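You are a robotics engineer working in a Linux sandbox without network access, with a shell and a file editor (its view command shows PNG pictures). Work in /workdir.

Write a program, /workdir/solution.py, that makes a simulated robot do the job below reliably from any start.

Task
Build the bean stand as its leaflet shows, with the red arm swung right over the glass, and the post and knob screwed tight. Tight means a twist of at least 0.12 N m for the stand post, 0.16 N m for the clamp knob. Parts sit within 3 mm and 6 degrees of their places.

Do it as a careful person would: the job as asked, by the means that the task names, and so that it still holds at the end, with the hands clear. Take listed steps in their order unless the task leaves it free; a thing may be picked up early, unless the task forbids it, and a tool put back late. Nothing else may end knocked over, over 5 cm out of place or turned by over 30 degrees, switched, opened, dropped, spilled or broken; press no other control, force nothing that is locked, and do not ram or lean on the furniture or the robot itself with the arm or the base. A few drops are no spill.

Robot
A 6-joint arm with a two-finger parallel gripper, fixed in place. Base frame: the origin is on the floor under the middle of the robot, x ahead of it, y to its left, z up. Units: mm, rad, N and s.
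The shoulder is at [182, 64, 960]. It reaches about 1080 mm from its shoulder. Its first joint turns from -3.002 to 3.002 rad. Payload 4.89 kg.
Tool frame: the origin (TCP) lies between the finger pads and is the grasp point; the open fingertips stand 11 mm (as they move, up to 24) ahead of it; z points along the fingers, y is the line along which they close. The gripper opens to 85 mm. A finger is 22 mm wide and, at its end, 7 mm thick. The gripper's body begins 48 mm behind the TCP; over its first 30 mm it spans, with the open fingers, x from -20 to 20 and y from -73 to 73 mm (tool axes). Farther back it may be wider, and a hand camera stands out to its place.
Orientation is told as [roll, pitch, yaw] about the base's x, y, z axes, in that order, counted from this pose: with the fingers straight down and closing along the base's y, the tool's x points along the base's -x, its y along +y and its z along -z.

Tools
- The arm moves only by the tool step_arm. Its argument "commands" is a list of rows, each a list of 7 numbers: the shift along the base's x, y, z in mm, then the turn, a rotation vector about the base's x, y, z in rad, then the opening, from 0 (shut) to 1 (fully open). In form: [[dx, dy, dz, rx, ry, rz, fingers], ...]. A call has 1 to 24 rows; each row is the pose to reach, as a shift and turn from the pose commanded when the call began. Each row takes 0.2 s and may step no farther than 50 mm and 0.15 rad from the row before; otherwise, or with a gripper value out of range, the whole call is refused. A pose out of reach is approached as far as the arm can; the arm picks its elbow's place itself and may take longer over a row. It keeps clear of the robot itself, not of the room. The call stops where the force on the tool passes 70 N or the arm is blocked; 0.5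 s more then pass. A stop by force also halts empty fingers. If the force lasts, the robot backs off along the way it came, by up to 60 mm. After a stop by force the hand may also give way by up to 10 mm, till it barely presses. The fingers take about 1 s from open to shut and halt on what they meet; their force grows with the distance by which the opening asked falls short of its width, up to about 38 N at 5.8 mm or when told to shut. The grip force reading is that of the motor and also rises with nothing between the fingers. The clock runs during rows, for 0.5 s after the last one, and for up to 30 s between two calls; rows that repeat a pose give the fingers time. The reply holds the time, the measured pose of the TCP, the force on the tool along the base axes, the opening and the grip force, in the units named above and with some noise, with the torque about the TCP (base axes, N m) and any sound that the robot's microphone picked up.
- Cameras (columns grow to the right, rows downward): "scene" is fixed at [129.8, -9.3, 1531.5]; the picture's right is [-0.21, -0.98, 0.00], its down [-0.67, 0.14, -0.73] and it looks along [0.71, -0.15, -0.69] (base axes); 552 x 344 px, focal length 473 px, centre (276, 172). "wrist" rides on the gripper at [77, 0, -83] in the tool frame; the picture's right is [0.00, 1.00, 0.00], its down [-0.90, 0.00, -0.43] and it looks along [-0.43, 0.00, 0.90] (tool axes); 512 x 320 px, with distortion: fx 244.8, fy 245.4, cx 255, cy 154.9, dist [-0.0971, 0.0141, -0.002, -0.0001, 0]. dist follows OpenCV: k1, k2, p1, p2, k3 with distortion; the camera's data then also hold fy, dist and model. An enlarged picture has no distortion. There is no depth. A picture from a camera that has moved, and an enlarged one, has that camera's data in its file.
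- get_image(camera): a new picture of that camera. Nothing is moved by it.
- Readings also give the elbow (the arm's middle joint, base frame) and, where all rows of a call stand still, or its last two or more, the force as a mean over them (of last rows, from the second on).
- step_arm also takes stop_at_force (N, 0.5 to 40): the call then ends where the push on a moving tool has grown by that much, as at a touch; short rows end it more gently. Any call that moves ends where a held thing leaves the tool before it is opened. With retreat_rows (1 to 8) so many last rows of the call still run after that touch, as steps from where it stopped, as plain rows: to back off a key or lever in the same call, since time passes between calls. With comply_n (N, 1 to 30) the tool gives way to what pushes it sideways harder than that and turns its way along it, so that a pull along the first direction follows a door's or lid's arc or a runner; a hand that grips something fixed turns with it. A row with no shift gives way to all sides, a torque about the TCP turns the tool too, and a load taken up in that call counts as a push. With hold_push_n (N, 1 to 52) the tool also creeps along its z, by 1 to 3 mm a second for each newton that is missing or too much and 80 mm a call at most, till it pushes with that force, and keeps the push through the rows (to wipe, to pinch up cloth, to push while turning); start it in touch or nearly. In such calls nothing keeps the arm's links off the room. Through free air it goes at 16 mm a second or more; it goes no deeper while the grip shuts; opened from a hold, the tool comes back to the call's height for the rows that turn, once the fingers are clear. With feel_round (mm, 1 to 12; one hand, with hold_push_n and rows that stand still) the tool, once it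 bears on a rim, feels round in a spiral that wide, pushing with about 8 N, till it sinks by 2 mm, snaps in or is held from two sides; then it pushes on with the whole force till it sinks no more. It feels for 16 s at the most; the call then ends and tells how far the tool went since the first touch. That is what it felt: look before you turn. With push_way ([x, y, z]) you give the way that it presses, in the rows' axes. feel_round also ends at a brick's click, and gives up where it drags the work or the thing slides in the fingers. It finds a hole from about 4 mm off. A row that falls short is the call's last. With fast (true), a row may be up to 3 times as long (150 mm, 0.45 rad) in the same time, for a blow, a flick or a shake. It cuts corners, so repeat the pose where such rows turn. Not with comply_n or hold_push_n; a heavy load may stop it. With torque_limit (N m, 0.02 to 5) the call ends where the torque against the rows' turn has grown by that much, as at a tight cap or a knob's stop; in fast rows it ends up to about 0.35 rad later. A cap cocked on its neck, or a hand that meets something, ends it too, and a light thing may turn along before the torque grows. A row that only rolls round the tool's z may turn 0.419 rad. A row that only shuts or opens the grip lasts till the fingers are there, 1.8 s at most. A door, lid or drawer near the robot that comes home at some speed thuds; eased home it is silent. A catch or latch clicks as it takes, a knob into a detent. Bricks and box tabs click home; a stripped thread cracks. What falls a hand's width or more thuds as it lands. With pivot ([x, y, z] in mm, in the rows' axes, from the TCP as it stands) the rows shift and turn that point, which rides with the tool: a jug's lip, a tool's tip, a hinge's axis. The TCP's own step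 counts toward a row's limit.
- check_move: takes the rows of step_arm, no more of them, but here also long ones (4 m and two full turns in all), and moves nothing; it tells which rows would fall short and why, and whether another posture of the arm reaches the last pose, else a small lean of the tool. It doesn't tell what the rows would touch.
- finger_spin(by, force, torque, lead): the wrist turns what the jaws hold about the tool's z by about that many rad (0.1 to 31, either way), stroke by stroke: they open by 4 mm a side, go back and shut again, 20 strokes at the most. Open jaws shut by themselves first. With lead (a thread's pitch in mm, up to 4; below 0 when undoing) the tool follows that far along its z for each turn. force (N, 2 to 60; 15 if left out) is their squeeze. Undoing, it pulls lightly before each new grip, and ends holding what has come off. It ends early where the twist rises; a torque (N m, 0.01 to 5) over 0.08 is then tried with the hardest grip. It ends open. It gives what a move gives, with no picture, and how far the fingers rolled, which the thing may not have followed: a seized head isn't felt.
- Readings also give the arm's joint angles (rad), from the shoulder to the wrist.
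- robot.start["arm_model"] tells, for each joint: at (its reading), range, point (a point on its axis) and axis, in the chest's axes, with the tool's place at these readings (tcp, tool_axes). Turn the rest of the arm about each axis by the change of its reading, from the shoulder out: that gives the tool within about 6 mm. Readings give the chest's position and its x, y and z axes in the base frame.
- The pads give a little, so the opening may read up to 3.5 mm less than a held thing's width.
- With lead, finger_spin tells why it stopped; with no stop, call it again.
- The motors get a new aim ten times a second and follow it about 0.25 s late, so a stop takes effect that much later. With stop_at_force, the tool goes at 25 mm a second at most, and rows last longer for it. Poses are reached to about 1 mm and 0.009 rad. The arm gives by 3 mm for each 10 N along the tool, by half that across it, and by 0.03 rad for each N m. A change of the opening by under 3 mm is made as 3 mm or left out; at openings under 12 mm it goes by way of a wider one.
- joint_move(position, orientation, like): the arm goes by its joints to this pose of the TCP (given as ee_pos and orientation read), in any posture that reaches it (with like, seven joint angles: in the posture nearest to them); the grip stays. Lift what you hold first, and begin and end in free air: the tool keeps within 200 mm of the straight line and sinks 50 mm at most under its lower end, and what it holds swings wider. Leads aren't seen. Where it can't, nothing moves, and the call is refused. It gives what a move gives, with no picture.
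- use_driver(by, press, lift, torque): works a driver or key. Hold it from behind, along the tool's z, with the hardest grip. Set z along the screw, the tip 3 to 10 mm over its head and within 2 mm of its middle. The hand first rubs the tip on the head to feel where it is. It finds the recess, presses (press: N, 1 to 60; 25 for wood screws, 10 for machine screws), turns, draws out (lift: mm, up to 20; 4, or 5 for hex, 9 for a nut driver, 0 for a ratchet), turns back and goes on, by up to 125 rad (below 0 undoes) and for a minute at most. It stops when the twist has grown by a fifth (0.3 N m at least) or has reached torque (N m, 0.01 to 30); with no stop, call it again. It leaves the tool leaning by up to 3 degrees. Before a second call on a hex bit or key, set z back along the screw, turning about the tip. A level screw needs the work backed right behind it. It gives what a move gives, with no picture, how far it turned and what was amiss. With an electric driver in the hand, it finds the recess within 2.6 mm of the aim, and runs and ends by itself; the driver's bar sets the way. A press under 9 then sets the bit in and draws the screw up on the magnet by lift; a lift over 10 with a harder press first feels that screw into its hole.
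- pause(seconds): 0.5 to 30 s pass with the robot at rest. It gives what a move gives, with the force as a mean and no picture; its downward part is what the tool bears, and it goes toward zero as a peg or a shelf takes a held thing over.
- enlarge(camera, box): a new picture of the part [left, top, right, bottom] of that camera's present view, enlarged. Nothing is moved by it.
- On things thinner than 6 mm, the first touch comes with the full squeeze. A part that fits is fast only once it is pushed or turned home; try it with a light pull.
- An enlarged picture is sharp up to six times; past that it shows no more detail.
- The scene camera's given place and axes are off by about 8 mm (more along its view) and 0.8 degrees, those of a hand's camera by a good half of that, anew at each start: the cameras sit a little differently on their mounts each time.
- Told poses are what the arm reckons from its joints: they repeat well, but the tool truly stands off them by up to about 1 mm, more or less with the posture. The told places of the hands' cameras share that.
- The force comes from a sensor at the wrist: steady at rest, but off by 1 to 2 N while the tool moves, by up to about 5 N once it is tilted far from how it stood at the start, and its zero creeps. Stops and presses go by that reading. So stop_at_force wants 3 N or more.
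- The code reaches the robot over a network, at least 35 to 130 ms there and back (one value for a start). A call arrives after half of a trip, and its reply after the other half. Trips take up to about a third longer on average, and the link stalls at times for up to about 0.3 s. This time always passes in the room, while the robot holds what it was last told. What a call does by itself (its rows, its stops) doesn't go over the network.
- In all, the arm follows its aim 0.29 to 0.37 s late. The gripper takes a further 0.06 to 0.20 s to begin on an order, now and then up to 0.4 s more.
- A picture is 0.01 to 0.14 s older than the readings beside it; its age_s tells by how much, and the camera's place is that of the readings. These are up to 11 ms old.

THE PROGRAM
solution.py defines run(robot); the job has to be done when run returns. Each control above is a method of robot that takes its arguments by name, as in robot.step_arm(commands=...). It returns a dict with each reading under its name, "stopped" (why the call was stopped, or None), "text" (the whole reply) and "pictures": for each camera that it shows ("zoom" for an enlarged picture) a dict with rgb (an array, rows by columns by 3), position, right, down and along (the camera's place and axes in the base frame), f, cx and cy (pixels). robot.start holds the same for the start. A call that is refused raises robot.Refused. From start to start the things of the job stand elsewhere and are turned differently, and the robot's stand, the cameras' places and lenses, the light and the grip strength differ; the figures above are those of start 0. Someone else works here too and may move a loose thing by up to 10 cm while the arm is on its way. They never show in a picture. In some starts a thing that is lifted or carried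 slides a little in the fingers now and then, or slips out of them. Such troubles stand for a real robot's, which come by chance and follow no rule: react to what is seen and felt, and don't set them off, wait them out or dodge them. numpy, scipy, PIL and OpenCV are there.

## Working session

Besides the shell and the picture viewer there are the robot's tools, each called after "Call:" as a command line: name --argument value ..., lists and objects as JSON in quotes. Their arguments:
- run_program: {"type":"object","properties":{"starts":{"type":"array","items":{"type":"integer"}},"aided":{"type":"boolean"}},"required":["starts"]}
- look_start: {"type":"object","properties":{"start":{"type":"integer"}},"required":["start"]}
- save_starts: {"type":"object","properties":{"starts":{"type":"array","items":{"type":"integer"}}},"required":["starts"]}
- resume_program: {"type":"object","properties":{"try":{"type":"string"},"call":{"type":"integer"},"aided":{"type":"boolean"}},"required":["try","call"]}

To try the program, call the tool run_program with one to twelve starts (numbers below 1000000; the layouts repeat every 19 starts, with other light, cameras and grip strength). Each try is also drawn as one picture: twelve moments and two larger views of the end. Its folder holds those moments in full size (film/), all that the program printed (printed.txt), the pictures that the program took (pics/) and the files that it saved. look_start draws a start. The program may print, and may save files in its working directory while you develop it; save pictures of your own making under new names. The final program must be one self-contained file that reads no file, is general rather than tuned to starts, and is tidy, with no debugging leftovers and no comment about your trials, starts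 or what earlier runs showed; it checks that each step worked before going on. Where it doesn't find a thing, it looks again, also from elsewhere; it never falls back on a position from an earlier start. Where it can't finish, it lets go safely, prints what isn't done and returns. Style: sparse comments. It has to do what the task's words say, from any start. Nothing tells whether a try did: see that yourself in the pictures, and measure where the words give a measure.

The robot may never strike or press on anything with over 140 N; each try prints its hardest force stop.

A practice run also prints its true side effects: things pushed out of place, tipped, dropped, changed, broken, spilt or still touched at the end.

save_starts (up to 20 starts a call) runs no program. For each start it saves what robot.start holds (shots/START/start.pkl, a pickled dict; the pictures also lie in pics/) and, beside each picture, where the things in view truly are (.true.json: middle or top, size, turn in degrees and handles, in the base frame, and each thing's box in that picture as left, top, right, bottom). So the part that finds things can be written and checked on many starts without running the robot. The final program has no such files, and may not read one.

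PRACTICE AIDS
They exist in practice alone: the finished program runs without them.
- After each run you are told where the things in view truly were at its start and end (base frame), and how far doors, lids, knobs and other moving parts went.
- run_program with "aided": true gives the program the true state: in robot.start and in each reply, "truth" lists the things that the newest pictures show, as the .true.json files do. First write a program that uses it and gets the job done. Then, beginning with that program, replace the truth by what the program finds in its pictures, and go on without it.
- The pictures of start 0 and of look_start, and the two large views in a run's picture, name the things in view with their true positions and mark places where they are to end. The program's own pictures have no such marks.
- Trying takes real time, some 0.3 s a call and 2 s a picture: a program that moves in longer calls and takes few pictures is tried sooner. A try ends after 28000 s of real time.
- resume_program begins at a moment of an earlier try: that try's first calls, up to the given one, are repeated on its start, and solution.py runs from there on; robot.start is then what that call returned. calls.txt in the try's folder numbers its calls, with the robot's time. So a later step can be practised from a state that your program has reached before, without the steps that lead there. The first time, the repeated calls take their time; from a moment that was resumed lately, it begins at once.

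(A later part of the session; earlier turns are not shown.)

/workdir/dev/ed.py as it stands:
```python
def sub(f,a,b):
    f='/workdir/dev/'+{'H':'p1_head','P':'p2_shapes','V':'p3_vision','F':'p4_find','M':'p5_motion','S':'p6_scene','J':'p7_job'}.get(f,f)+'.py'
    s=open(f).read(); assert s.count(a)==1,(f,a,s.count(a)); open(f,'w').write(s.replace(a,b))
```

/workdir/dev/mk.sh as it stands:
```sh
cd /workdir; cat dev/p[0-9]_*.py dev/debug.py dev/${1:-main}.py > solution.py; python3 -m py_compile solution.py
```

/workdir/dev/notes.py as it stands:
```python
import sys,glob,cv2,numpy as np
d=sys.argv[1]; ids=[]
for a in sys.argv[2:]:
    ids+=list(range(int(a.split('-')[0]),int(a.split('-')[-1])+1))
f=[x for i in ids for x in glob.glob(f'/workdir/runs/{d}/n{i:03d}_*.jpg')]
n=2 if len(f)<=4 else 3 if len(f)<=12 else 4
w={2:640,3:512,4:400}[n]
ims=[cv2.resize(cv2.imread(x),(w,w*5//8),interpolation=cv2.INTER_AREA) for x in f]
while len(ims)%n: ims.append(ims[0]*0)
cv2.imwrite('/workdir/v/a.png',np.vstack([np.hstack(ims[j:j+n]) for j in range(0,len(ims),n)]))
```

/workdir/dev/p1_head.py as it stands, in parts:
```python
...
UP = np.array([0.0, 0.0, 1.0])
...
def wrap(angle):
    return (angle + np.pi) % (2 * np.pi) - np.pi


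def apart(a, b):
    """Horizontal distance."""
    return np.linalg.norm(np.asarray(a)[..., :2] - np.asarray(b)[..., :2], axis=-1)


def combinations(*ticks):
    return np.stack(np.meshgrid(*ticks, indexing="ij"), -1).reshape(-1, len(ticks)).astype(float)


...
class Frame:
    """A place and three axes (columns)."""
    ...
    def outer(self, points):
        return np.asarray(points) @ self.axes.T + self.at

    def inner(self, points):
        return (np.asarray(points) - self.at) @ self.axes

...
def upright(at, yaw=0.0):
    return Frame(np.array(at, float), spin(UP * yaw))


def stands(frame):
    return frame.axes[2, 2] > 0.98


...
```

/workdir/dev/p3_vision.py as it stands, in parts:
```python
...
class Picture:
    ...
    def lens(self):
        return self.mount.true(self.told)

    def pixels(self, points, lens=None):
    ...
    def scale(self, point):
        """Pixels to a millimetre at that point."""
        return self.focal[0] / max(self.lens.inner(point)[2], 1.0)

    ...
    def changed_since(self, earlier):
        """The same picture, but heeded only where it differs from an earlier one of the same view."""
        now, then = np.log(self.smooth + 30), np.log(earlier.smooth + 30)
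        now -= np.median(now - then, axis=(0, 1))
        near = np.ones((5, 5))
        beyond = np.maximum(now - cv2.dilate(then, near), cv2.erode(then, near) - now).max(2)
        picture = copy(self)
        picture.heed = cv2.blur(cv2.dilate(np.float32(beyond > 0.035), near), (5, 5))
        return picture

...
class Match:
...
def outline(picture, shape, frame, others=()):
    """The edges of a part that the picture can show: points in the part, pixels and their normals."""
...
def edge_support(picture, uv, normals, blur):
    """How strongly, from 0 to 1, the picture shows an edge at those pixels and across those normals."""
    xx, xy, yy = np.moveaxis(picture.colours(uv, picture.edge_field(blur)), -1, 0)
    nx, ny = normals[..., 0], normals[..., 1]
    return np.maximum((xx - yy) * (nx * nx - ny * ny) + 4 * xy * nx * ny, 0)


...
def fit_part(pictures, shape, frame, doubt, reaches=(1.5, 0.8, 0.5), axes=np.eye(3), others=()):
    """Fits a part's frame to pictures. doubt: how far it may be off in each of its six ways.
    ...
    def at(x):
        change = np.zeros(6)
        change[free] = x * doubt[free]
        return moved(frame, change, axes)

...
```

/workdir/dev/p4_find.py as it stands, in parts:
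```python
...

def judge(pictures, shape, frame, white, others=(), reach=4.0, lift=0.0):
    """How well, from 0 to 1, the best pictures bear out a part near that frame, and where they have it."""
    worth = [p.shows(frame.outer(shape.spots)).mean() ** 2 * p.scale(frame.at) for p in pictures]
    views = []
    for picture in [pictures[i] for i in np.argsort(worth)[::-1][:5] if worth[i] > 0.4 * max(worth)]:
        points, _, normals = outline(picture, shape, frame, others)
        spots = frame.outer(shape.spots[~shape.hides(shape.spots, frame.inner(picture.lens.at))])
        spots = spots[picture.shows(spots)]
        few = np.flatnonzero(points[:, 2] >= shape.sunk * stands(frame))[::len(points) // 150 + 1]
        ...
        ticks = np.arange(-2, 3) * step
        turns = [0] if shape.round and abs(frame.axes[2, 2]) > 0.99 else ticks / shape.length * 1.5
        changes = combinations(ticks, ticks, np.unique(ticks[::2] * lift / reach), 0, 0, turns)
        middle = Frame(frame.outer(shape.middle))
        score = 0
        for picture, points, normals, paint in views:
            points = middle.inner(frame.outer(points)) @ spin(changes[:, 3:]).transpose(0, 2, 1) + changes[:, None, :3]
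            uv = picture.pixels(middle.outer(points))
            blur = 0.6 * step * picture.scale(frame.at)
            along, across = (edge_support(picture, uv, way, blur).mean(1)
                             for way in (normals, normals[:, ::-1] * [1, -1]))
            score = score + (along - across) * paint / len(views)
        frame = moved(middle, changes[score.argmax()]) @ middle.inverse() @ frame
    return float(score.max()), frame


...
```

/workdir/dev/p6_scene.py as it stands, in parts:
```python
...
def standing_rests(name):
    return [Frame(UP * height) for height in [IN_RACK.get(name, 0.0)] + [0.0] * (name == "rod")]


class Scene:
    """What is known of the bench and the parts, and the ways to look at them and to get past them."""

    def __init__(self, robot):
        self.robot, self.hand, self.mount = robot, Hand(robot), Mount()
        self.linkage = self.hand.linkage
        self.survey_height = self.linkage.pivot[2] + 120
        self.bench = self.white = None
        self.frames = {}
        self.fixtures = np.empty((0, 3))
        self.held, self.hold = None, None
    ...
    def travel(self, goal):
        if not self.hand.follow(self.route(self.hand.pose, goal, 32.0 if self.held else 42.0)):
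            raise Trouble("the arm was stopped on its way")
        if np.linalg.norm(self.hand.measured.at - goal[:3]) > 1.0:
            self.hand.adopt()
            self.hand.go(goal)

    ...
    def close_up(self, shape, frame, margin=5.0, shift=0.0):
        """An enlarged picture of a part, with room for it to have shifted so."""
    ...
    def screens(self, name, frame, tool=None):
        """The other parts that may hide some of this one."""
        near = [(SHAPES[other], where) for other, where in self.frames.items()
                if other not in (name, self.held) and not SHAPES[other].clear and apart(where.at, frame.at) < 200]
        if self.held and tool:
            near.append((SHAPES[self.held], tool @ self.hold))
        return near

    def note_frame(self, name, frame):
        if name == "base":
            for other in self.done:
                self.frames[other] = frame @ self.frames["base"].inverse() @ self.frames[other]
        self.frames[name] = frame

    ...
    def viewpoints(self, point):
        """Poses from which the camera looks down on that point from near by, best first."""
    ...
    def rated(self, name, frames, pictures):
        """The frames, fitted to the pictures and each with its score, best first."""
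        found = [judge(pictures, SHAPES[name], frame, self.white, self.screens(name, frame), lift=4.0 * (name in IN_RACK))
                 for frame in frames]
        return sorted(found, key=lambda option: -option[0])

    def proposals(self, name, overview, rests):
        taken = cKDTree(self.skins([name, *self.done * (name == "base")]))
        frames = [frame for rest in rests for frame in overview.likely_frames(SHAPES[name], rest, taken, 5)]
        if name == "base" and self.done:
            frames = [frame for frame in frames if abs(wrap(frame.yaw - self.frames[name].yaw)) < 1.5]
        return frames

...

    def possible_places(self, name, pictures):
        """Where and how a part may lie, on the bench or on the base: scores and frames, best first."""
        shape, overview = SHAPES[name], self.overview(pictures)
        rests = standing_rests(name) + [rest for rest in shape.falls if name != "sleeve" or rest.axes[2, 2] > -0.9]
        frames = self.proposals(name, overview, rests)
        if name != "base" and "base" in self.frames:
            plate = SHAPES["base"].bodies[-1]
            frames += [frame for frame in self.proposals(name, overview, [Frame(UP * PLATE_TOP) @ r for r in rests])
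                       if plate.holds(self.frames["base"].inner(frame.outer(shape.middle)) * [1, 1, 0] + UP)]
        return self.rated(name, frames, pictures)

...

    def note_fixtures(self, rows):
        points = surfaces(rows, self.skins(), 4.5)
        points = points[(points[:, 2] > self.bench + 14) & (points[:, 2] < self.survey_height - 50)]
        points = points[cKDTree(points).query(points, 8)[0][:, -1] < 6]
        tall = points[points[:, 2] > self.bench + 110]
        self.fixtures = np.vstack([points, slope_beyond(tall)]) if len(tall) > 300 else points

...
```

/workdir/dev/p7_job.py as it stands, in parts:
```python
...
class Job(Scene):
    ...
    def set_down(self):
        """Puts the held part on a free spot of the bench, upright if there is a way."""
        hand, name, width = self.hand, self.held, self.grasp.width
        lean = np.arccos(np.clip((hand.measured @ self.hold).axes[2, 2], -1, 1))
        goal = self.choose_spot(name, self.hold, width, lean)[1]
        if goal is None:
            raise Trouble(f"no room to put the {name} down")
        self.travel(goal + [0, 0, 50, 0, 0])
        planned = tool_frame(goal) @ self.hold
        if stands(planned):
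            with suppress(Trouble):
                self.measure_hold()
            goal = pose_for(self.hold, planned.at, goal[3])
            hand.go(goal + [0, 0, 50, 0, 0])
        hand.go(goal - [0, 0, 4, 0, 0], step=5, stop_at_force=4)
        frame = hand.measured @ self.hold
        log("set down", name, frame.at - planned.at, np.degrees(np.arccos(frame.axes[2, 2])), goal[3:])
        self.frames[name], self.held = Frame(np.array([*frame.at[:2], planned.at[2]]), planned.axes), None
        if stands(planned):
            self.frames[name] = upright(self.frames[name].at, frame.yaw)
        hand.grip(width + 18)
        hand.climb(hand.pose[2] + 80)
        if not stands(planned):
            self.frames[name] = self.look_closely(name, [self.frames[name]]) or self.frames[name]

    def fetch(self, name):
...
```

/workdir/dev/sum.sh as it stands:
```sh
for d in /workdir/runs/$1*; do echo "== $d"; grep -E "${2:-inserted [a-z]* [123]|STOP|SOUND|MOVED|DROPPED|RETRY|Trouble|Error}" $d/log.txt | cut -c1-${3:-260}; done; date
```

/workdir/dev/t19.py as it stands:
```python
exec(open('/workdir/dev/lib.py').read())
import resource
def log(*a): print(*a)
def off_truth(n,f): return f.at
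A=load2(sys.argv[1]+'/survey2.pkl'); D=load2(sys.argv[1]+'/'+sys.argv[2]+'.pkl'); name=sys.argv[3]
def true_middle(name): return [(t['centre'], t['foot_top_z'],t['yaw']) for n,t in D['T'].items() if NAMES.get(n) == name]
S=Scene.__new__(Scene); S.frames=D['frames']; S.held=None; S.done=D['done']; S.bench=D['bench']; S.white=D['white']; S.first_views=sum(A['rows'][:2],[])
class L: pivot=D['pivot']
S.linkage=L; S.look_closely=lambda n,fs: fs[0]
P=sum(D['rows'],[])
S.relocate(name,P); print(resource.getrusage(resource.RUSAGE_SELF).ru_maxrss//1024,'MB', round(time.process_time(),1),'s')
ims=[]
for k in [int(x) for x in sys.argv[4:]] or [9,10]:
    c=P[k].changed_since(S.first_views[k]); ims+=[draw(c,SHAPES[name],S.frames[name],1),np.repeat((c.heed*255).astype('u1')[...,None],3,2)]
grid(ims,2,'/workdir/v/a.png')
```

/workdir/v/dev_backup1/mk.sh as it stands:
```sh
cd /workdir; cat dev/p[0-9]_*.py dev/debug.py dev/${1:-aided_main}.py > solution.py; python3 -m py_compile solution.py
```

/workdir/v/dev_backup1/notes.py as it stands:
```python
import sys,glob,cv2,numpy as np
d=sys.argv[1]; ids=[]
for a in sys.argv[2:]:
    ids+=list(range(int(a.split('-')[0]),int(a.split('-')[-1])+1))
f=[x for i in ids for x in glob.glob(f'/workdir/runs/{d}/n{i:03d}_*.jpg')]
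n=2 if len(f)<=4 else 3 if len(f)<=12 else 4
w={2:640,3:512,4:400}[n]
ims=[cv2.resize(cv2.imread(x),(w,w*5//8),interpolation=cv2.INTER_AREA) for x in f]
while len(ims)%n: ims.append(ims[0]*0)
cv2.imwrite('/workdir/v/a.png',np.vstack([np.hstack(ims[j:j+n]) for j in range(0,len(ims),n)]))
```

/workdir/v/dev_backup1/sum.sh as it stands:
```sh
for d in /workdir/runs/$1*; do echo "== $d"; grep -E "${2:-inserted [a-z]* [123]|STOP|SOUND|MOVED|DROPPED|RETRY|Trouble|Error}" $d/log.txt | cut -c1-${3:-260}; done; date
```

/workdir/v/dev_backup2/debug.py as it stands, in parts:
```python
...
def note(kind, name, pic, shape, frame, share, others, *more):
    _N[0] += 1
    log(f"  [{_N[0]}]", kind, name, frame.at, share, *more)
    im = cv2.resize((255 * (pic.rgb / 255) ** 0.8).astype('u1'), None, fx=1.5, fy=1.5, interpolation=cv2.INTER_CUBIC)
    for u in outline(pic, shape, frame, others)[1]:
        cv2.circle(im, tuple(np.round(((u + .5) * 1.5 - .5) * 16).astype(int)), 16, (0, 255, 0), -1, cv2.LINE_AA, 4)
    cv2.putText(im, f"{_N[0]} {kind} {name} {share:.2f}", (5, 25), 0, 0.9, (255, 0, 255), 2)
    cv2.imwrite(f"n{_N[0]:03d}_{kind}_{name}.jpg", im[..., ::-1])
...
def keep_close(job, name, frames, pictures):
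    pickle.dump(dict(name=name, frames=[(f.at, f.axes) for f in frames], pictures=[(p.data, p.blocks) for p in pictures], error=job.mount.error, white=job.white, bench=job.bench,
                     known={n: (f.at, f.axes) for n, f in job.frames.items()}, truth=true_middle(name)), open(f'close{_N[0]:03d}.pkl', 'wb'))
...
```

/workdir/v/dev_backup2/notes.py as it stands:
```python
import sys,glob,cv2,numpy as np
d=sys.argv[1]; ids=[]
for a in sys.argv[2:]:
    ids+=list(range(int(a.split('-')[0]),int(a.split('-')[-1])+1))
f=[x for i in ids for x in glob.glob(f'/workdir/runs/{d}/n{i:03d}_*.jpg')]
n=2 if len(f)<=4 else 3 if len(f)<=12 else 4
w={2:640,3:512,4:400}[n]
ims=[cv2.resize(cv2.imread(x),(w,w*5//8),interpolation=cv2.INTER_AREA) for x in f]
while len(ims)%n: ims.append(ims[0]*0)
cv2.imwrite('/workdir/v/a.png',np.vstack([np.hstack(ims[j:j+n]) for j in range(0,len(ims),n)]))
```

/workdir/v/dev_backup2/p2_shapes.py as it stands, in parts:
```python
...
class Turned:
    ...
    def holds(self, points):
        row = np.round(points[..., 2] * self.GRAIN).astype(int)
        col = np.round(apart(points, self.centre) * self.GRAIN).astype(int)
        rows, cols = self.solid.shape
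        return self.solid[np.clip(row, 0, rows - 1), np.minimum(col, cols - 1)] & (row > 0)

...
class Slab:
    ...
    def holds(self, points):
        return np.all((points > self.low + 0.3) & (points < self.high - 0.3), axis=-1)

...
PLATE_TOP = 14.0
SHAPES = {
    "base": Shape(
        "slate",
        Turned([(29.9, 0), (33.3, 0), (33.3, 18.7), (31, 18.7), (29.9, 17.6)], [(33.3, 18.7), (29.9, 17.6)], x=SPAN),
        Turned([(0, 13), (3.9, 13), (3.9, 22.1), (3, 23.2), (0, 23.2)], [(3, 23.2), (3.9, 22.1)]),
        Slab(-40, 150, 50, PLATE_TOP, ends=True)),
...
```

View /workdir/v/a.png

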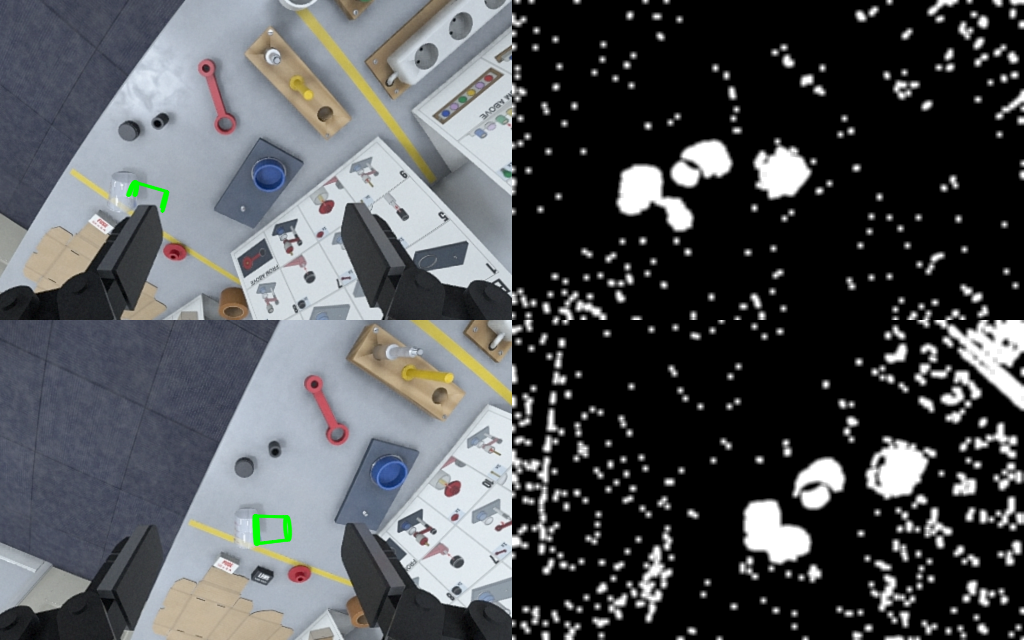

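```bash
cd /workdir; python3 - <<'E'
exec(open('dev/ed.py').read())
sub('V','''        now, then = np.log(self.smooth + 30), np.log(earlier.smooth + 30)
''','''        ahead = self.lens.outer(combinations([-250, 0, 250], [-150, 0, 150], 450))
        warp = cv2.estimateAffine2D(earlier.pixels(ahead), self.pixels(ahead))[0]
        then = cv2.warpAffine(earlier.smooth, warp, self.smooth.shape[1::-1], borderMode=cv2.BORDER_REPLICATE)
        now, then = np.log(self.smooth + 30), np.log(then + 30)
''')
sub('V','''cv2.dilate(np.float32(beyond > 0.035), near)''','''cv2.dilate(np.float32(cv2.blur(beyond, (3, 3)) > 0.02), near)''')
sub('F','''            along, across = (edge_support(picture, uv, way, blur).mean(1)
                             for way in (normals, normals[:, ::-1] * [1, -1]))
            score = score + (along - across) * paint / len(views)
''','''            score = score + edge_merit(picture, uv, normals, 0.6 * step * picture.scale(frame.at)) * paint / len(views)
''')
sub('F','''            blur = 0.6 * step * picture.scale(frame.at)
''','')
sub('F','''def judge(''','''def edge_merit(picture, uv, normals, blur):
    """For each set of pixels, by how much more the picture's edges run with the part's than across them."""
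    along, across = (edge_support(picture, uv, way, blur).mean(1) for way in (normals, normals[:, ::-1] * [1, -1]))
    return along - across


def scour(pictures, shape, rest, place, reach):
    """The frames, within reach of that place, at which a part that rests so suits the pictures best."""
    ticks = np.arange(-reach, reach + 1, 2.5)
    shifts, found = combinations(ticks, ticks, 0), []
    count = 1 if shape.round and abs(rest.axes[2, 2]) > 0.99 else int(0.8 * shape.length)
    for yaw in np.arange(count) * 2 * np.pi / count:
        frame = upright(place, yaw) @ rest
        frame.at[:2] += (place - frame.outer(shape.middle))[:2]
        score = np.zeros(len(shifts))
        for picture in pictures:
            points, _, normals = outline(picture, shape, frame)
            few = slice(None, None, len(points) // 100 + 1)
            if len(points) > 20:
                uv = picture.pixels(frame.outer(points[few]) + shifts[:, None])
                score += edge_merit(picture, uv, normals[few], 1.2 * picture.scale(place))
        found.append((score.max(), Frame(frame.at + shifts[score.argmax()], frame.axes)))
    frames = []
    for _, frame in sorted(found, key=lambda option: -option[0]):
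        if all(np.trace(frame.axes.T @ other.axes) < 2.7 for other in frames):
            frames.append(frame)
    return frames[:3]


def judge(''')
a=open('dev/p6_scene.py').read()
i=a.index('    def possible_places'); j=a.index('    def note_fixtures')
new='''    def over_base(self, name, point):
        return (name != "base" and "base" in self.frames
                and SHAPES["base"].bodies[-1].holds(self.frames["base"].inner(point) * [1, 1, 0] + UP))

    def possible_places(self, name, pictures):
        """Where and how a part may lie, on the bench or on the base: scores and frames, best first."""
        overview, rests = self.overview(pictures), all_rests(name)
        on_base = self.proposals(name, overview, [Frame(UP * PLATE_TOP) @ rest for rest in rests])
        on_base = [frame for frame in on_base if self.over_base(name, frame.outer(SHAPES[name].middle))]
        return self.rated(name, self.proposals(name, overview, rests) + on_base, pictures)

    def relocate(self, name, pictures):
        """Finds a part however it lies, and makes sure of it from close by. Returns whether it was found.

        It is sought first among the things that have changed since the first look.
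        """
        middle, visited = SHAPES[name].middle, []
        changed = [picture.changed_since(old) for picture in pictures for old in self.first_views
                   if old is not picture and np.linalg.norm(old.told.at - picture.told.at) < 4]
        for evidence in filter(None, (changed, pictures)):
            options = self.possible_places(name, evidence)
            options += self.rated(name, [self.frames[name]] if name in self.frames else [], pictures)
            log("  relocate", name, [(round(s, 2), f.outer(middle).round(), round(np.degrees(np.arccos(f.axes[2, 2])))) for s, f in options[:6] + options[-1:]], true_middle(name))
            frames = [frame for score, frame in sorted(options, key=lambda option: -option[0]) if score > 0.08]
            for _ in range(4):
                frames = [frame for frame in frames if all(apart(frame.outer(middle), old) > 22 for old in visited)]
                if frames:
                    visited.append(frames[0].outer(middle))
                    if self.look_closely(name, frames[0]):
                        return True
        return False

    def look_closely(self, name, guess):
        """Notes how a part lies near a guessed frame, from two enlarged pictures. Returns whether it is there."""
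        shape, middle = SHAPES[name], guess.outer(SHAPES[name].middle)
        poses, pictures = self.viewpoints(middle), []
        for pose in poses[:1] + [pose for pose in poses if abs(wrap(pose[3] - poses[0][3])) > 1.1][:1]:
            self.travel(pose)
            pictures.append(self.close_up(shape, guess, 35))
        keep_close(self, name, [guess], pictures)
        frames, best = [guess], (0.0, None)
        for level in [0.0] + [PLATE_TOP] * bool(self.over_base(name, middle)):
            for rest in all_rests(name):
                frames += scour(pictures, shape, rest, np.array([*middle[:2], self.bench + level]), 30)
        for frame in frames:
            others = self.screens(name, frame)
            score, frame = judge(pictures, shape, frame, self.white, others, lift=4.0)
            if score > 0.15:
                lean = 0.0 if stands(frame) else 0.05
                turn = 0.0 if shape.round and stands(frame) else 0.05
                frame, share, matches = fit_part(pictures, shape, frame, [2, 2, 2, lean, lean, turn], others=others)
                evidence = (share - 0.3) * sum(len(match.points) for match in matches)
                note("close", name, pictures[0], shape, frame, share, others, score, evidence, np.degrees(np.arccos(frame.axes[2, 2])))
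                best = max(best, (evidence, frame), key=lambda option: option[0])
        if best[1]:
            self.note_frame(name, best[1])
        return bool(best[1])

'''
open('dev/p6_scene.py','w').write(a[:i]+new+a[j:])
sub('S','''

class Scene:''','''

def all_rests(name):
    """A sleeve on its head is as good as one on its foot."""
    return standing_rests(name) + [rest for rest in SHAPES[name].falls if name != "sleeve" or rest.axes[2, 2] > -0.9]


class Scene:''')
sub('J','''            self.frames[name] = self.look_closely(name, [self.frames[name]]) or self.frames[name]
''','''            self.look_closely(name, self.frames[name])
''')
E
sed -i 's/S.look_closely=lambda n,fs: fs\[0\]/S.look_closely=lambda n,f: S.frames.update({n:f}) or True/' dev/t19.py
python3 dev/t19.py runs/028_start47 again3 glass 8 10; sh dev/mk.sh drop_main; rm -rf runs/00* runs/01[0-8]*/pics; du -sh runs
```

```text
  relocate glass [(0.18, array([ 877., -216.,  757.]), 85), (0.17, array([ 872., -252.,  757.]), 85), (0.14, array([ 847., -255.,  764.]), 180), (0.13, array([ 860., -278.,  757.]), 85), (0.13, array([ 853., -252.,  757.]), 85), (0.11, array([ 849., -187.,  757.]), 85), (0.03, array([813., -61., 764.]), 0)] [([856.0, -262.0, 756.0], [713.0, 798.0], -100.0)]
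423 MB 24.6 s
1.5G	runs
```

Call:
run_program --starts '[47,23]' --aided true

```text
start 47: the program ran to its end; ended at 2038 s after 1028 calls; force stops 0; side effects: none; picture: runs/029_start47/film.png
truly, at the start (base frame, mm): stand base middle [860.0, 6.0, 741.0], turned 149.0 degrees; glass cradle middle [933.0, -220.0, 742.0], turned -63.0 degrees; measuring glass middle [796.0, -135.0, 763.0], turned -117.0 degrees; spacer sleeve middle [716.0, -164.0, 745.0], turned 88.0 degrees; swing arm middle [679.0, -61.0, 741.0], turned 14.0 degrees; bean hopper middle [521.0, 60.0, 772.0], turned -93.0 degrees; stopper rod middle [649.0, 69.0, 806.0], turned -45.0 degrees; hopper cover middle [1047.0, -192.0, 742.0], turned -67.0 degrees; stand post middle [608.0, 28.0, 800.0], turned -45.0 degrees; clamp knob middle [735.0, -227.0, 741.0], turned 132.0 degrees; blue bulb adapter middle [457.0, 101.0, 777.0], turned -45.0 degrees; green bulb adapter middle [514.0, 158.0, 777.0], turned -45.0 degrees; red bulb middle [397.0, 162.0, 772.0], turned -45.0 degrees; blue bulb middle [453.0, 218.0, 772.0], turned -45.0 degrees; dome night light middle [336.0, 223.0, 773.0], turned -45.0 degrees; yellow bulb adapter middle [392.0, 279.0, 777.0], turned -45.0 degrees
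truly, at the end (base frame, mm): stand base middle [860.0, 6.0, 741.0], turned 149.0 degrees; glass cradle middle [823.0, 29.0, 756.0], turned -19.0 degrees; measuring glass middle [824.0, 29.0, 781.0], turned -109.0 degrees; spacer sleeve middle [907.0, -23.0, 830.0], turned -163.0 degrees; swing arm middle [862.0, 6.0, 854.0], turned 148.0 degrees; bean hopper middle [822.0, 30.0, 868.0], turned -62.0 degrees; stopper rod middle [822.0, 30.0, 900.0], turned 151.0 degrees; hopper cover middle [822.0, 30.0, 917.0], turned 180.0 degrees; stand post middle [907.0, -22.0, 810.0], turned -74.0 degrees; clamp knob middle [907.0, -22.0, 878.0], turned 84.0 degrees; bean stand leaflet middle [970.0, 158.0, 863.0], turned -45.0 degrees; green bulb adapter middle [514.0, 158.0, 777.0], turned -45.0 degrees
truly, parts that move: brown mailer left inner wall turns from 90 (shut) to 0 (open) degrees: 0 at the start, 0 to 0 on the way, 0 at the end; brown mailer left wall top turns from 90 (shut) to 0 (open) degrees: 0 at the start, 0 to 0 on the way, 0 at the end; brown mailer left front ear turns from 90 (shut) to 0 (open) degrees: -0 at the start, -0 to -0 on the way, -0 at the end; brown mailer left outer wall turns from 90 (shut) to 0 (open) degrees: -0 at the start, -0 to -0 on the way, -0 at the end; brown mailer left back ear turns from 90 (shut) to 0 (open) degrees: 0 at the start, 0 to 0 on the way, 0 at the end; brown mailer left lid wing turns from 90 (shut) to 0 (open) degrees: 0 at the start, 0 to 0 on the way, 0 at the end
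Trouble: the part slipped out of the fingers.
Trouble: the post is not where it was expected.
Trouble: the part slipped out of the fingers.
Trouble: the part slipped out of the fingers.
Trouble: the knob is not where it was expected.
Trouble: the part slipped out of the fingers.
Trouble: the part slipped out of the fingers.
Trouble: the part slipped out of the fingers.
The bean stand is built.

start 23: the program ran to its end; ended at 1107 s after 505 calls; force stops 0; side effects: none; picture: runs/029_start23/film.png
truly, at the start (base frame, mm): stand base middle [791.0, 67.0, 741.0], turned -38.0 degrees; glass cradle middle [999.0, -140.0, 742.0], turned 173.0 degrees; measuring glass middle [951.0, -38.0, 763.0], turned -58.0 degrees; spacer sleeve middle [734.0, -44.0, 745.0], turned -5.0 degrees; swing arm middle [626.0, 12.0, 741.0], turned -59.0 degrees; bean hopper middle [506.0, 15.0, 772.0], turned 123.0 degrees; stopper rod middle [578.0, 140.0, 806.0], turned -45.0 degrees; hopper cover middle [783.0, -104.0, 742.0], turned 111.0 degrees; stand post middle [537.0, 99.0, 800.0], turned -45.0 degrees; clamp knob middle [687.0, -127.0, 741.0], turned -26.0 degrees; green bulb adapter middle [443.0, 228.0, 777.0], turned -45.0 degrees; blue bulb adapter middle [387.0, 172.0, 777.0], turned -45.0 degrees; blue bulb middle [383.0, 289.0, 772.0], turned -45.0 degrees; red bulb middle [326.0, 233.0, 772.0], turned -45.0 degrees; bean stand leaflet middle [898.0, 228.0, 863.0], turned -45.0 degrees; yellow bulb adapter middle [322.0, 350.0, 777.0], turned -45.0 degrees
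truly, at the end (base frame, mm): stand base middle [791.0, 67.0, 741.0], turned -38.0 degrees; glass cradle middle [827.0, 38.0, 756.0], turned 118.0 degrees; measuring glass middle [826.0, 38.0, 781.0], turned -41.0 degrees; spacer sleeve middle [747.0, 101.0, 830.0], turned 7.0 degrees; swing arm middle [789.0, 68.0, 854.0], turned -38.0 degrees; bean hopper middle [506.0, 15.0, 772.0], turned 123.0 degrees; stopper rod middle [578.0, 140.0, 806.0], turned -45.0 degrees; hopper cover middle [783.0, -104.0, 742.0], turned 111.0 degrees; stand post middle [747.0, 101.0, 810.0], turned -66.0 degrees; clamp knob middle [776.0, 70.0, 755.0], turned -19.0 degrees; bean stand leaflet middle [898.0, 228.0, 863.0], turned -45.0 degrees
truly, parts that move: brown mailer left inner wall turns from 90 (shut) to 0 (open) degrees: 0 at the start, 0 to 0 on the way, 0 at the end; brown mailer left wall top turns from 90 (shut) to 0 (open) degrees: 0 at the start, 0 to 0 on the way, 0 at the end; brown mailer left outer wall turns from 90 (shut) to 0 (open) degrees: -0 at the start, -0 to -0 on the way, -0 at the end; brown mailer left front ear turns from 90 (shut) to 0 (open) degrees: -0 at the start, -0 to -0 on the way, -0 at the end; brown mailer left back ear turns from 90 (shut) to 0 (open) degrees: 0 at the start, 0 to 0 on the way, 0 at the end; brown mailer left lid wing turns from 90 (shut) to 0 (open) degrees: 0 at the start, 0 to 0 on the way, 0 at the end; brown mailer lid turns from 90 (shut) to 0 (open) degrees: -0 at the start, -0 to -0 on the way, -0 at the end; brown mailer tuck flap turns from 90 (shut) to 0 (open) degrees: -0 at the start, -0 to -0 on the way, -0 at the end
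Trouble: the part slipped out of the fingers.
Trouble: the part slipped out of the fingers.
Trouble: the part slipped out of the fingers.
Trouble: no way to take the knob.
Trouble: no way to take the knob.
Trouble: no way to take the knob.
Trouble: no way to take the knob.
Stopped: no way to take the knob. Not done: fitting the knob, clamping the arm over the glass, fitting the hopper, fitting the rod, fitting the cover, checking the whole.
```

```bash
cd /workdir; sed -i 's/array//g' runs/029*/log.txt; sh dev/sum.sh 029 'STOP|DROPPED|RETRY|Trouble|Error|relocate|close |set down|inspected|arm off' 200
```

```text
== /workdir/runs/029_start23
DROPPED cradle from [ 998.52 -139.85  812.13] [([993.0, -136.0, 742.0], [58.0, 58.0, 24.0], [730.0, 754.0])]
RETRY Dropped('the part slipped out of the fingers') 174.2 [ 995.37 -143.57  841.71    0.88   -0.42] 
  relocate cradle [(0.13, ([ 992., -135.,  743.]), 0), (0.12, ([ 991., -135.,  743.]), 180), (0.59, ([ 993., -138.,  743.]), 0), (0.59, ([ 993., -138.,  743.]), 0)] [([993.0, -136.0, 742.0], [58.0, 58
  [3] close cradle [ 993.14 -135.59  730.28] 0.65 0.62 154.44 0.0
  [4] close cradle [ 993.12 -135.58  730.31] 0.63 0.61 146.46 0.0
  [5] close cradle [ 993.1  -135.81  755.03] 0.65 0.53 103.94 179.34
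DROPPED glass from [923.38  -5.95 784.75] [([950.0, -113.0, 756.0], [58.0, 58.0, 66.0], [724.0, 788.0])]
RETRY Dropped('the part slipped out of the fingers') 319.5 [923.46  -5.41 850.96   0.1    0.  ] 
  relocate glass [(0.25, ([ 957., -131.,  757.]), 85), (0.22, ([780., 531., 757.]), 85), (0.14, ([ 944., -113.,  764.]), 0), (0.14, ([941., -97., 764.]), 180), (0.12, ([ 981., -115.,  757.]), 85), (0.
  [14] close glass [ 940.08 -159.25  758.78] 0.17 0.16 -105.93 85.66
  [15] close glass [919.85 -98.57 754.2 ] 0.33 0.2 23.67 84.69
  [16] close glass [ 942.09 -159.16  756.88] 0.17 0.17 -103.63 84.59
set down glass [ 0.46 -0.09  0.98] 85.09 [-2.8   0.01]
  [17] close glass [919.51 -92.92 753.4 ] 0.35 0.28 42.54 84.9
  [18] close glass [919.51 -92.89 753.4 ] 0.37 0.27 52.44 84.94
set down glass [-0.14 -0.02 -1.42] 0.16 [-0.57  0.84]
DROPPED knob from [739.07 -14.37 890.15] [([776.0, 70.0, 755.0], [36.0, 36.0, 21.0], [744.0, 765.0])]
RETRY Dropped('the part slipped out of the fingers') 738.1 [738.95 -14.24 918.89  -0.23   0.  ] 
  relocate knob [(0.49, ([773.,  69., 755.]), 0), (0.16, ([721., 119., 762.]), 90), (0.12, ([796.,   5., 762.]), 90), (0.11, ([744.,  47., 762.]), 90), (0.09, ([967.,  88., 748.]), 90), (0.08, ([952.,
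  [50] close knob [775.81  70.32 744.08] 0.6 0.4 92.26 0.0
  [51] close knob [777.61  69.16 737.08] 0.34 0.28 8.7 0.0
  [52] close knob [780.33  68.4  754.75] 0.27 0.21 -5.2 177.43
  [53] close knob [762.64  51.69 743.82] 0.25 0.2 -11.8 89.12
  [54] close knob [775.82  70.31 744.04] 0.6 0.4 91.33 0.0
  [55] close knob [775.74  70.43 766.23] 0.4 0.28 27.73 178.51
RETRY Trouble('no way to take the knob') 823.6 [773.4   69.2  886.71   2.31   0.  ] 
  relocate knob [(0.47, ([773.,  69., 755.]), 0), (0.17, ([722., 120., 762.]), 90), (0.12, ([744.,  50., 762.]), 90), (0.1, ([776.,  24., 762.]), 90), (0.09, ([967.,  88., 748.]), 90), (0.07, ([940., 
  [56] close knob [775.91  70.37 743.97] 0.59 0.42 97.79 0.0
  [57] close knob [777.45  69.45 737.59] 0.28 0.26 -4.84 0.0
  [58] close knob [782.75  68.76 750.6 ] 0.27 0.2 -6.47 176.49
  [59] close knob [761.09  53.27 743.45] 0.21 0.22 -21.72 92.62
  [60] close knob [775.9   70.37 743.98] 0.58 0.4 96.54 0.0
  [61] close knob [775.7   70.39 766.7 ] 0.45 0.28 45.95 178.99
  [62] close knob [757.59  55.85 757.52] 0.27 0.25 -9.69 90.87
RETRY Trouble('no way to take the knob') 914.1 [773.81  69.52 886.9    1.91   0.  ] 
  relocate knob [(0.48, ([772.,  69., 755.]), 0), (0.17, ([722., 120., 762.]), 90), (0.13, ([805.,   3., 762.]), 90), (0.12, ([744.,  49., 762.]), 90), (0.1, ([776.,  24., 762.]), 90), (0.09, ([967., 
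  [63] close knob [775.84  70.41 743.75] 0.52 0.4 74.14 0.0
  [64] close knob [777.09  69.55 738.08] 0.29 0.26 -2.75 0.0
  [65] close knob [783.82  69.3  746.58] 0.08 0.23 -18.57 179.98
  [66] close knob [756.98  56.45 745.83] 0.25 0.22 -12.43 91.0
  [67] close knob [775.85  70.4  743.73] 0.52 0.4 75.62 0.0
  [68] close knob [775.6   70.44 766.56] 0.39 0.27 27.59 178.63
  [69] close knob [752.7   59.53 757.46] 0.28 0.23 -6.38 91.2
RETRY Trouble('no way to take the knob') 1003.4 [772.71  69.57 886.91   1.91   0.  ] 
  relocate knob [(0.47, ([773.,  69., 755.]), 0), (0.19, ([721., 119., 762.]), 90), (0.14, ([796.,   6., 762.]), 90), (0.14, ([744.,  50., 762.]), 90), (0.11, ([968.,  87., 748.]), 90), (0.1, ([777., 
  [70] close knob [775.95  70.21 744.01] 0.56 0.41 87.66 0.0
  [71] close knob [777.75  69.03 737.07] 0.24 0.27 -17.54 0.0
  [72] close knob [783.35  68.65 748.84] 0.2 0.22 -18.36 177.74
  [73] close knob [758.86  54.86 752.17] 0.23 0.22 -19.63 90.89
  [74] close knob [775.95  70.2  744.  ] 0.56 0.39 89.77 0.0
  [75] close knob [775.73  70.25 766.82] 0.41 0.27 31.79 178.86
  [76] close knob [765.89  49.2  761.64] 0.32 0.24 6.59 90.94
RETRY Trouble('no way to take the knob') 1096.5 [773.05  69.6  886.98   1.91   0.  ] 
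== /workdir/runs/029_start47
DROPPED glass from [818.64 -64.88 783.95] [([818.0, -65.0, 763.0], [58.0, 58.0, 66.0], [730.0, 796.0])]
RETRY Dropped('the part slipped out of the fingers') 207.2 [818.91 -65.43 851.12  -0.28   0.  ] 
  relocate glass [(0.56, ([820., -64., 764.]), 0), (0.31, ([822., -64., 764.]), 180), (0.22, ([ 785., -108.,  757.]), 85), (0.21, ([827., -69., 757.]), 85), (0.14, ([ 799., -118.,  757.]), 85), (0.13,
  [9] close glass [818.68 -64.39 730.81] 0.49 0.57 152.16 0.0
  [10] close glass [818.65 -64.49 731.21] 0.51 0.58 172.45 0.0
  [11] close glass [804.55 -94.98 756.34] 0.17 0.19 -88.63 84.57
  [12] close glass [822.96 -60.63 798.36] 0.14 0.18 -118.04 178.99
RETRY Trouble('the post is not where it was expected') 347.7 [611.38  29.71 835.01   0.46   0.  ] 
  relocate post [(0.06, ([836.,  65., 749.]), 90), (0.04, ([ 815., -102.,  735.]), 90), (0.03, ([799., -94., 735.]), 90), (0.03, ([871.,  13., 749.]), 90), (0.02, ([ 892., -211.,  735.]), 90), (0.01, 
  [21] close post [608.84  28.64 734.71] 0.6 0.57 163.2 0.0
  [22] close post [608.85  28.65 734.76] 0.58 0.59 155.34 0.0
  [23] close post [565.15  13.07 738.71] 0.18 0.16 -60.54 89.78
  [24] close post [566.75  45.67 743.46] 0.18 0.17 -59.2 90.79
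  [25] close post [663.11  99.99 740.65] 0.16 0.15 -71.35 89.89
DROPPED sleeve from [716.31 -86.68 824.54] [([717.0, -87.0, 745.0], [22.0, 21.0, 30.0], [730.0, 760.0])]
RETRY Dropped('the part slipped out of the fingers') 658.4 [716.72 -86.6  857.14  -0.96   0.  ] 
  relocate sleeve [(0.58, ([718., -89., 746.]), 0), (0.18, ([721., -84., 742.]), 90), (0.06, ([934.,  -8., 756.]), 90), (0.05, ([780.,  10., 756.]), 90), (0.04, ([766.,  27., 756.]), 90), (0.04, ([888
  [37] close sleeve [717.25 -86.94 730.67] 0.85 0.67 153.44 0.0
  [38] close sleeve [717.26 -86.94 730.64] 0.86 0.65 154.44 0.0
  [39] close sleeve [698.99 -86.6  746.33] 0.24 0.16 -9.2 88.93
DROPPED arm from [636.52 -82.74 816.62] [([667.0, -45.0, 741.0], [132.0, 38.0, 22.0], [730.0, 752.0])]
RETRY Dropped('the part slipped out of the fingers') 816.6 [667.15 -43.83 845.14   0.9    0.  ] 
  relocate arm [(0.47, ([667., -46., 742.]), 0), (0.02, ([726., -38., 742.]), 0), (0.02, ([726., -38., 742.]), 0)] [([667.0, -45.0, 741.0], [132.0, 38.0, 22.0], [730.0, 752.0])]
  [48] close arm [635.3  -87.48 730.35] 0.69 0.63 208.2 0.0
  [49] close arm [635.3  -87.48 730.34] 0.68 0.61 205.2 0.0
  [50] close arm [694.65  -8.4  724.01] 0.25 0.24 -24.72 0.0
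RETRY Trouble('the knob is not where it was expected') 968.1 [ 736.8  -228.7   820.41   -0.51    0.  ] 
  relocate knob [(0.71, ([ 784., -272.,  742.]), 0), (0.53, ([ 785., -273.,  742.]), 180), (0.4, ([ 779., -267.,  749.]), 90), (0.14, ([819.,  78., 763.]), 90), (0.11, ([956., -19., 749.]), 90), (0.07
  [59] close knob [ 783.26 -270.64  730.73] 0.69 0.6 135.04 0.0
  [60] close knob [ 783.26 -270.64  730.73] 0.69 0.65 134.62 0.0
  [61] close knob [ 783.15 -270.4   753.84] 0.57 0.44 81.48 178.51
  [62] close knob [ 780.18 -259.91  742.99] 0.23 0.18 -23.68 93.59
  [63] close knob [ 787.55 -286.39  745.15] 0.21 0.16 -29.63 91.67
  [64] close knob [ 775.06 -264.71  744.8 ] 0.23 0.18 -25.55 91.68
DROPPED knob from [800.32 -78.19 854.35] [([800.0, -78.0, 741.0], [36.0, 36.0, 21.0], [730.0, 751.0])]
RETRY Dropped('the part slipped out of the fingers') 1090.3 [800.39 -78.2  882.94  -0.27   0.  ] 
  relocate knob [(0.68, ([801., -78., 742.]), 0), (0.53, ([802., -78., 742.]), 180), (0.3, ([801., -76., 749.]), 90), (0.15, ([821.,  75., 763.]), 90), (0.1, ([957., -20., 749.]), 90), (0.1, ([782.,  
  [67] close knob [801.06 -77.24 730.75] 0.75 0.55 152.92 0.0
  [68] close knob [801.07 -77.24 730.75] 0.75 0.61 153.91 0.0
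  [69] close knob [800.87 -76.97 754.1 ] 0.59 0.44 85.23 178.42
  [70] close knob [797.16 -68.7  743.07] 0.18 0.16 -42.05 94.02
  [71] close knob [808.51 -91.44 745.45] 0.19 0.16 -36.87 90.87
  [72] close knob [791.85 -74.13 743.93] 0.2 0.18 -33.96 92.34
arm off by 3.54 {'base': 149.0, 'post': -71.0, 'arm': 146.0, 'knob': 102.0}
arm off by 1.05 {'base': 149.0, 'post': -71.0, 'arm': 148.0, 'knob': 102.0}
arm off by -0.5 {'base': 149.0, 'post': -71.0, 'arm': 150.0, 'knob': 102.0}
arm off by 3.41 {'base': 149.0, 'post': -74.0, 'arm': 145.0, 'knob': 90.0}
arm off by 0.81 {'base': 149.0, 'post': -74.0, 'arm': 148.0, 'knob': 90.0}
arm off by 1.31 {'base': 149.0, 'post': -74.0, 'arm': 148.0, 'knob': 84.0}
arm off by 0.22 {'base': 149.0, 'post': -74.0, 'arm': 149.0, 'knob': 84.0}
arm off by 0.44 {'base': 149.0, 'post': -74.0, 'arm': 148.0, 'knob': 84.0}
DROPPED rod from [688.1   61.24 927.6 ] [([793.0, -146.0, 739.0], [23.0, 23.0, 105.0], [721.0, 757.0])]
RETRY Dropped('the part slipped out of the fingers') 1737.2 [ 687.64   60.86 1028.57   -0.12    0.  ] 
  relocate rod [(0.22, ([ 795., -146.,  738.]), 94), (0.16, ([530.,  63., 738.]), 94), (0.11, ([490.,  23., 734.]), 94), (0.06, ([505.,  33., 789.]), 0), (0.05, ([502.,  29., 802.]), 0), (0.0, ([691.,
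  [116] close rod [ 748.9  -173.43  743.68] 0.86 0.52 202.4 93.92
  [117] close rod [ 748.9  -173.42  743.65] 0.87 0.5 206.4 93.9
  [118] close rod [ 852.53 -109.51  740.13] 0.39 0.18 38.83 90.16
set down rod [ 0.2   0.01 -0.59] 0.16 [-0.39 -1.14]
DROPPED cover from [776.44  20.84 968.81] [([770.0, 99.0, 742.0], [57.0, 57.0, 24.0], [730.0, 754.0])]
RETRY Dropped('the part slipped out of the fingers') 1913.0 [ 769.15   22.5  1007.23   -0.14   -0.42] 
  relocate cover [(0.61, ([769.,  98., 743.]), 0), (0.48, ([767.,  97., 743.]), 180), (0.29, ([768.,  98., 748.]), 140), (0.0, ([774.,  18., 743.]), 0), (0.0, ([774.,  18., 743.]), 0)] [([770.0, 99.0,
  [128] close cover [770.59  98.99 730.9 ] 0.75 0.64 220.62 0.0
  [129] close cover [770.59  98.99 730.9 ] 0.76 0.67 223.61 0.0
  [130] close cover [770.6   98.95 752.61] 0.25 0.39 -26.14 177.42
  [131] close cover [761.78 102.46 750.9 ] 0.23 0.26 -35.99 139.34
  [132] close cover [762.95 103.69 750.74] 0.22 0.25 -41.37 141.04
  [133] close cover [773.56  88.76 753.83] 0.22 0.25 -41.53 142.11
inspected 1.41
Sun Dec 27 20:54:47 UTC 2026
```

```bash
cd /workdir; grep -B6 "the post is not" runs/029_start47/log.txt | cut -c1-200; grep -E "placed|inserted" runs/029_start47/log.txt | cut -c1-150 | tail -12; python3 dev/notes.py 029_start47 19-21 116
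```

```text
  neighbour cover 0.6
  neighbour arm 0.61
  neighbour knob 0.74
  neighbour sleeve 0.72
  neighbour rod 0.55
  [20] measure post [612.15  29.99 728.61] 0.28 [0. 0.] [0.78 0.28 0.2 ]
RETRY Trouble('the post is not where it was expected') 347.7 [611.38  29.71 835.01   0.46   0.  ] 
placed arm [-0.76 -0.3   0.19] [0.59 0.88] -0.0
inserted knob 0 [-0.63 -0.02  7.89] [0.6, 0.8, 2.3]
placed knob [-0.04  0.06  0.38] [0. 0.] 0.0
placed knob [-2.27 -0.07  0.37]
placed knob [-2.28 -0.27  1.08]
placed knob [-2.23 -0.3   1.29]
inserted hopper 0 [-0.48  0.45 -1.07] [-2.4, 1.6, 5.2]
placed hopper [ 0.89 -0.07 -0.29] [-1.34  1.2 ] 0.01
inserted rod 0 [ 0.32  0.21 -0.92] [-0.6, 1.1, 5.7]
placed rod [ 0.89 -0.18  0.48] [-1.66  1.39] -0.0
inserted cover 0 [ 0.3  -0.91  0.21] [1.2, 0.7, 2.7]
placed cover [ 0.56 -0.42  0.32] [-1.78  1.66] -0.0
```

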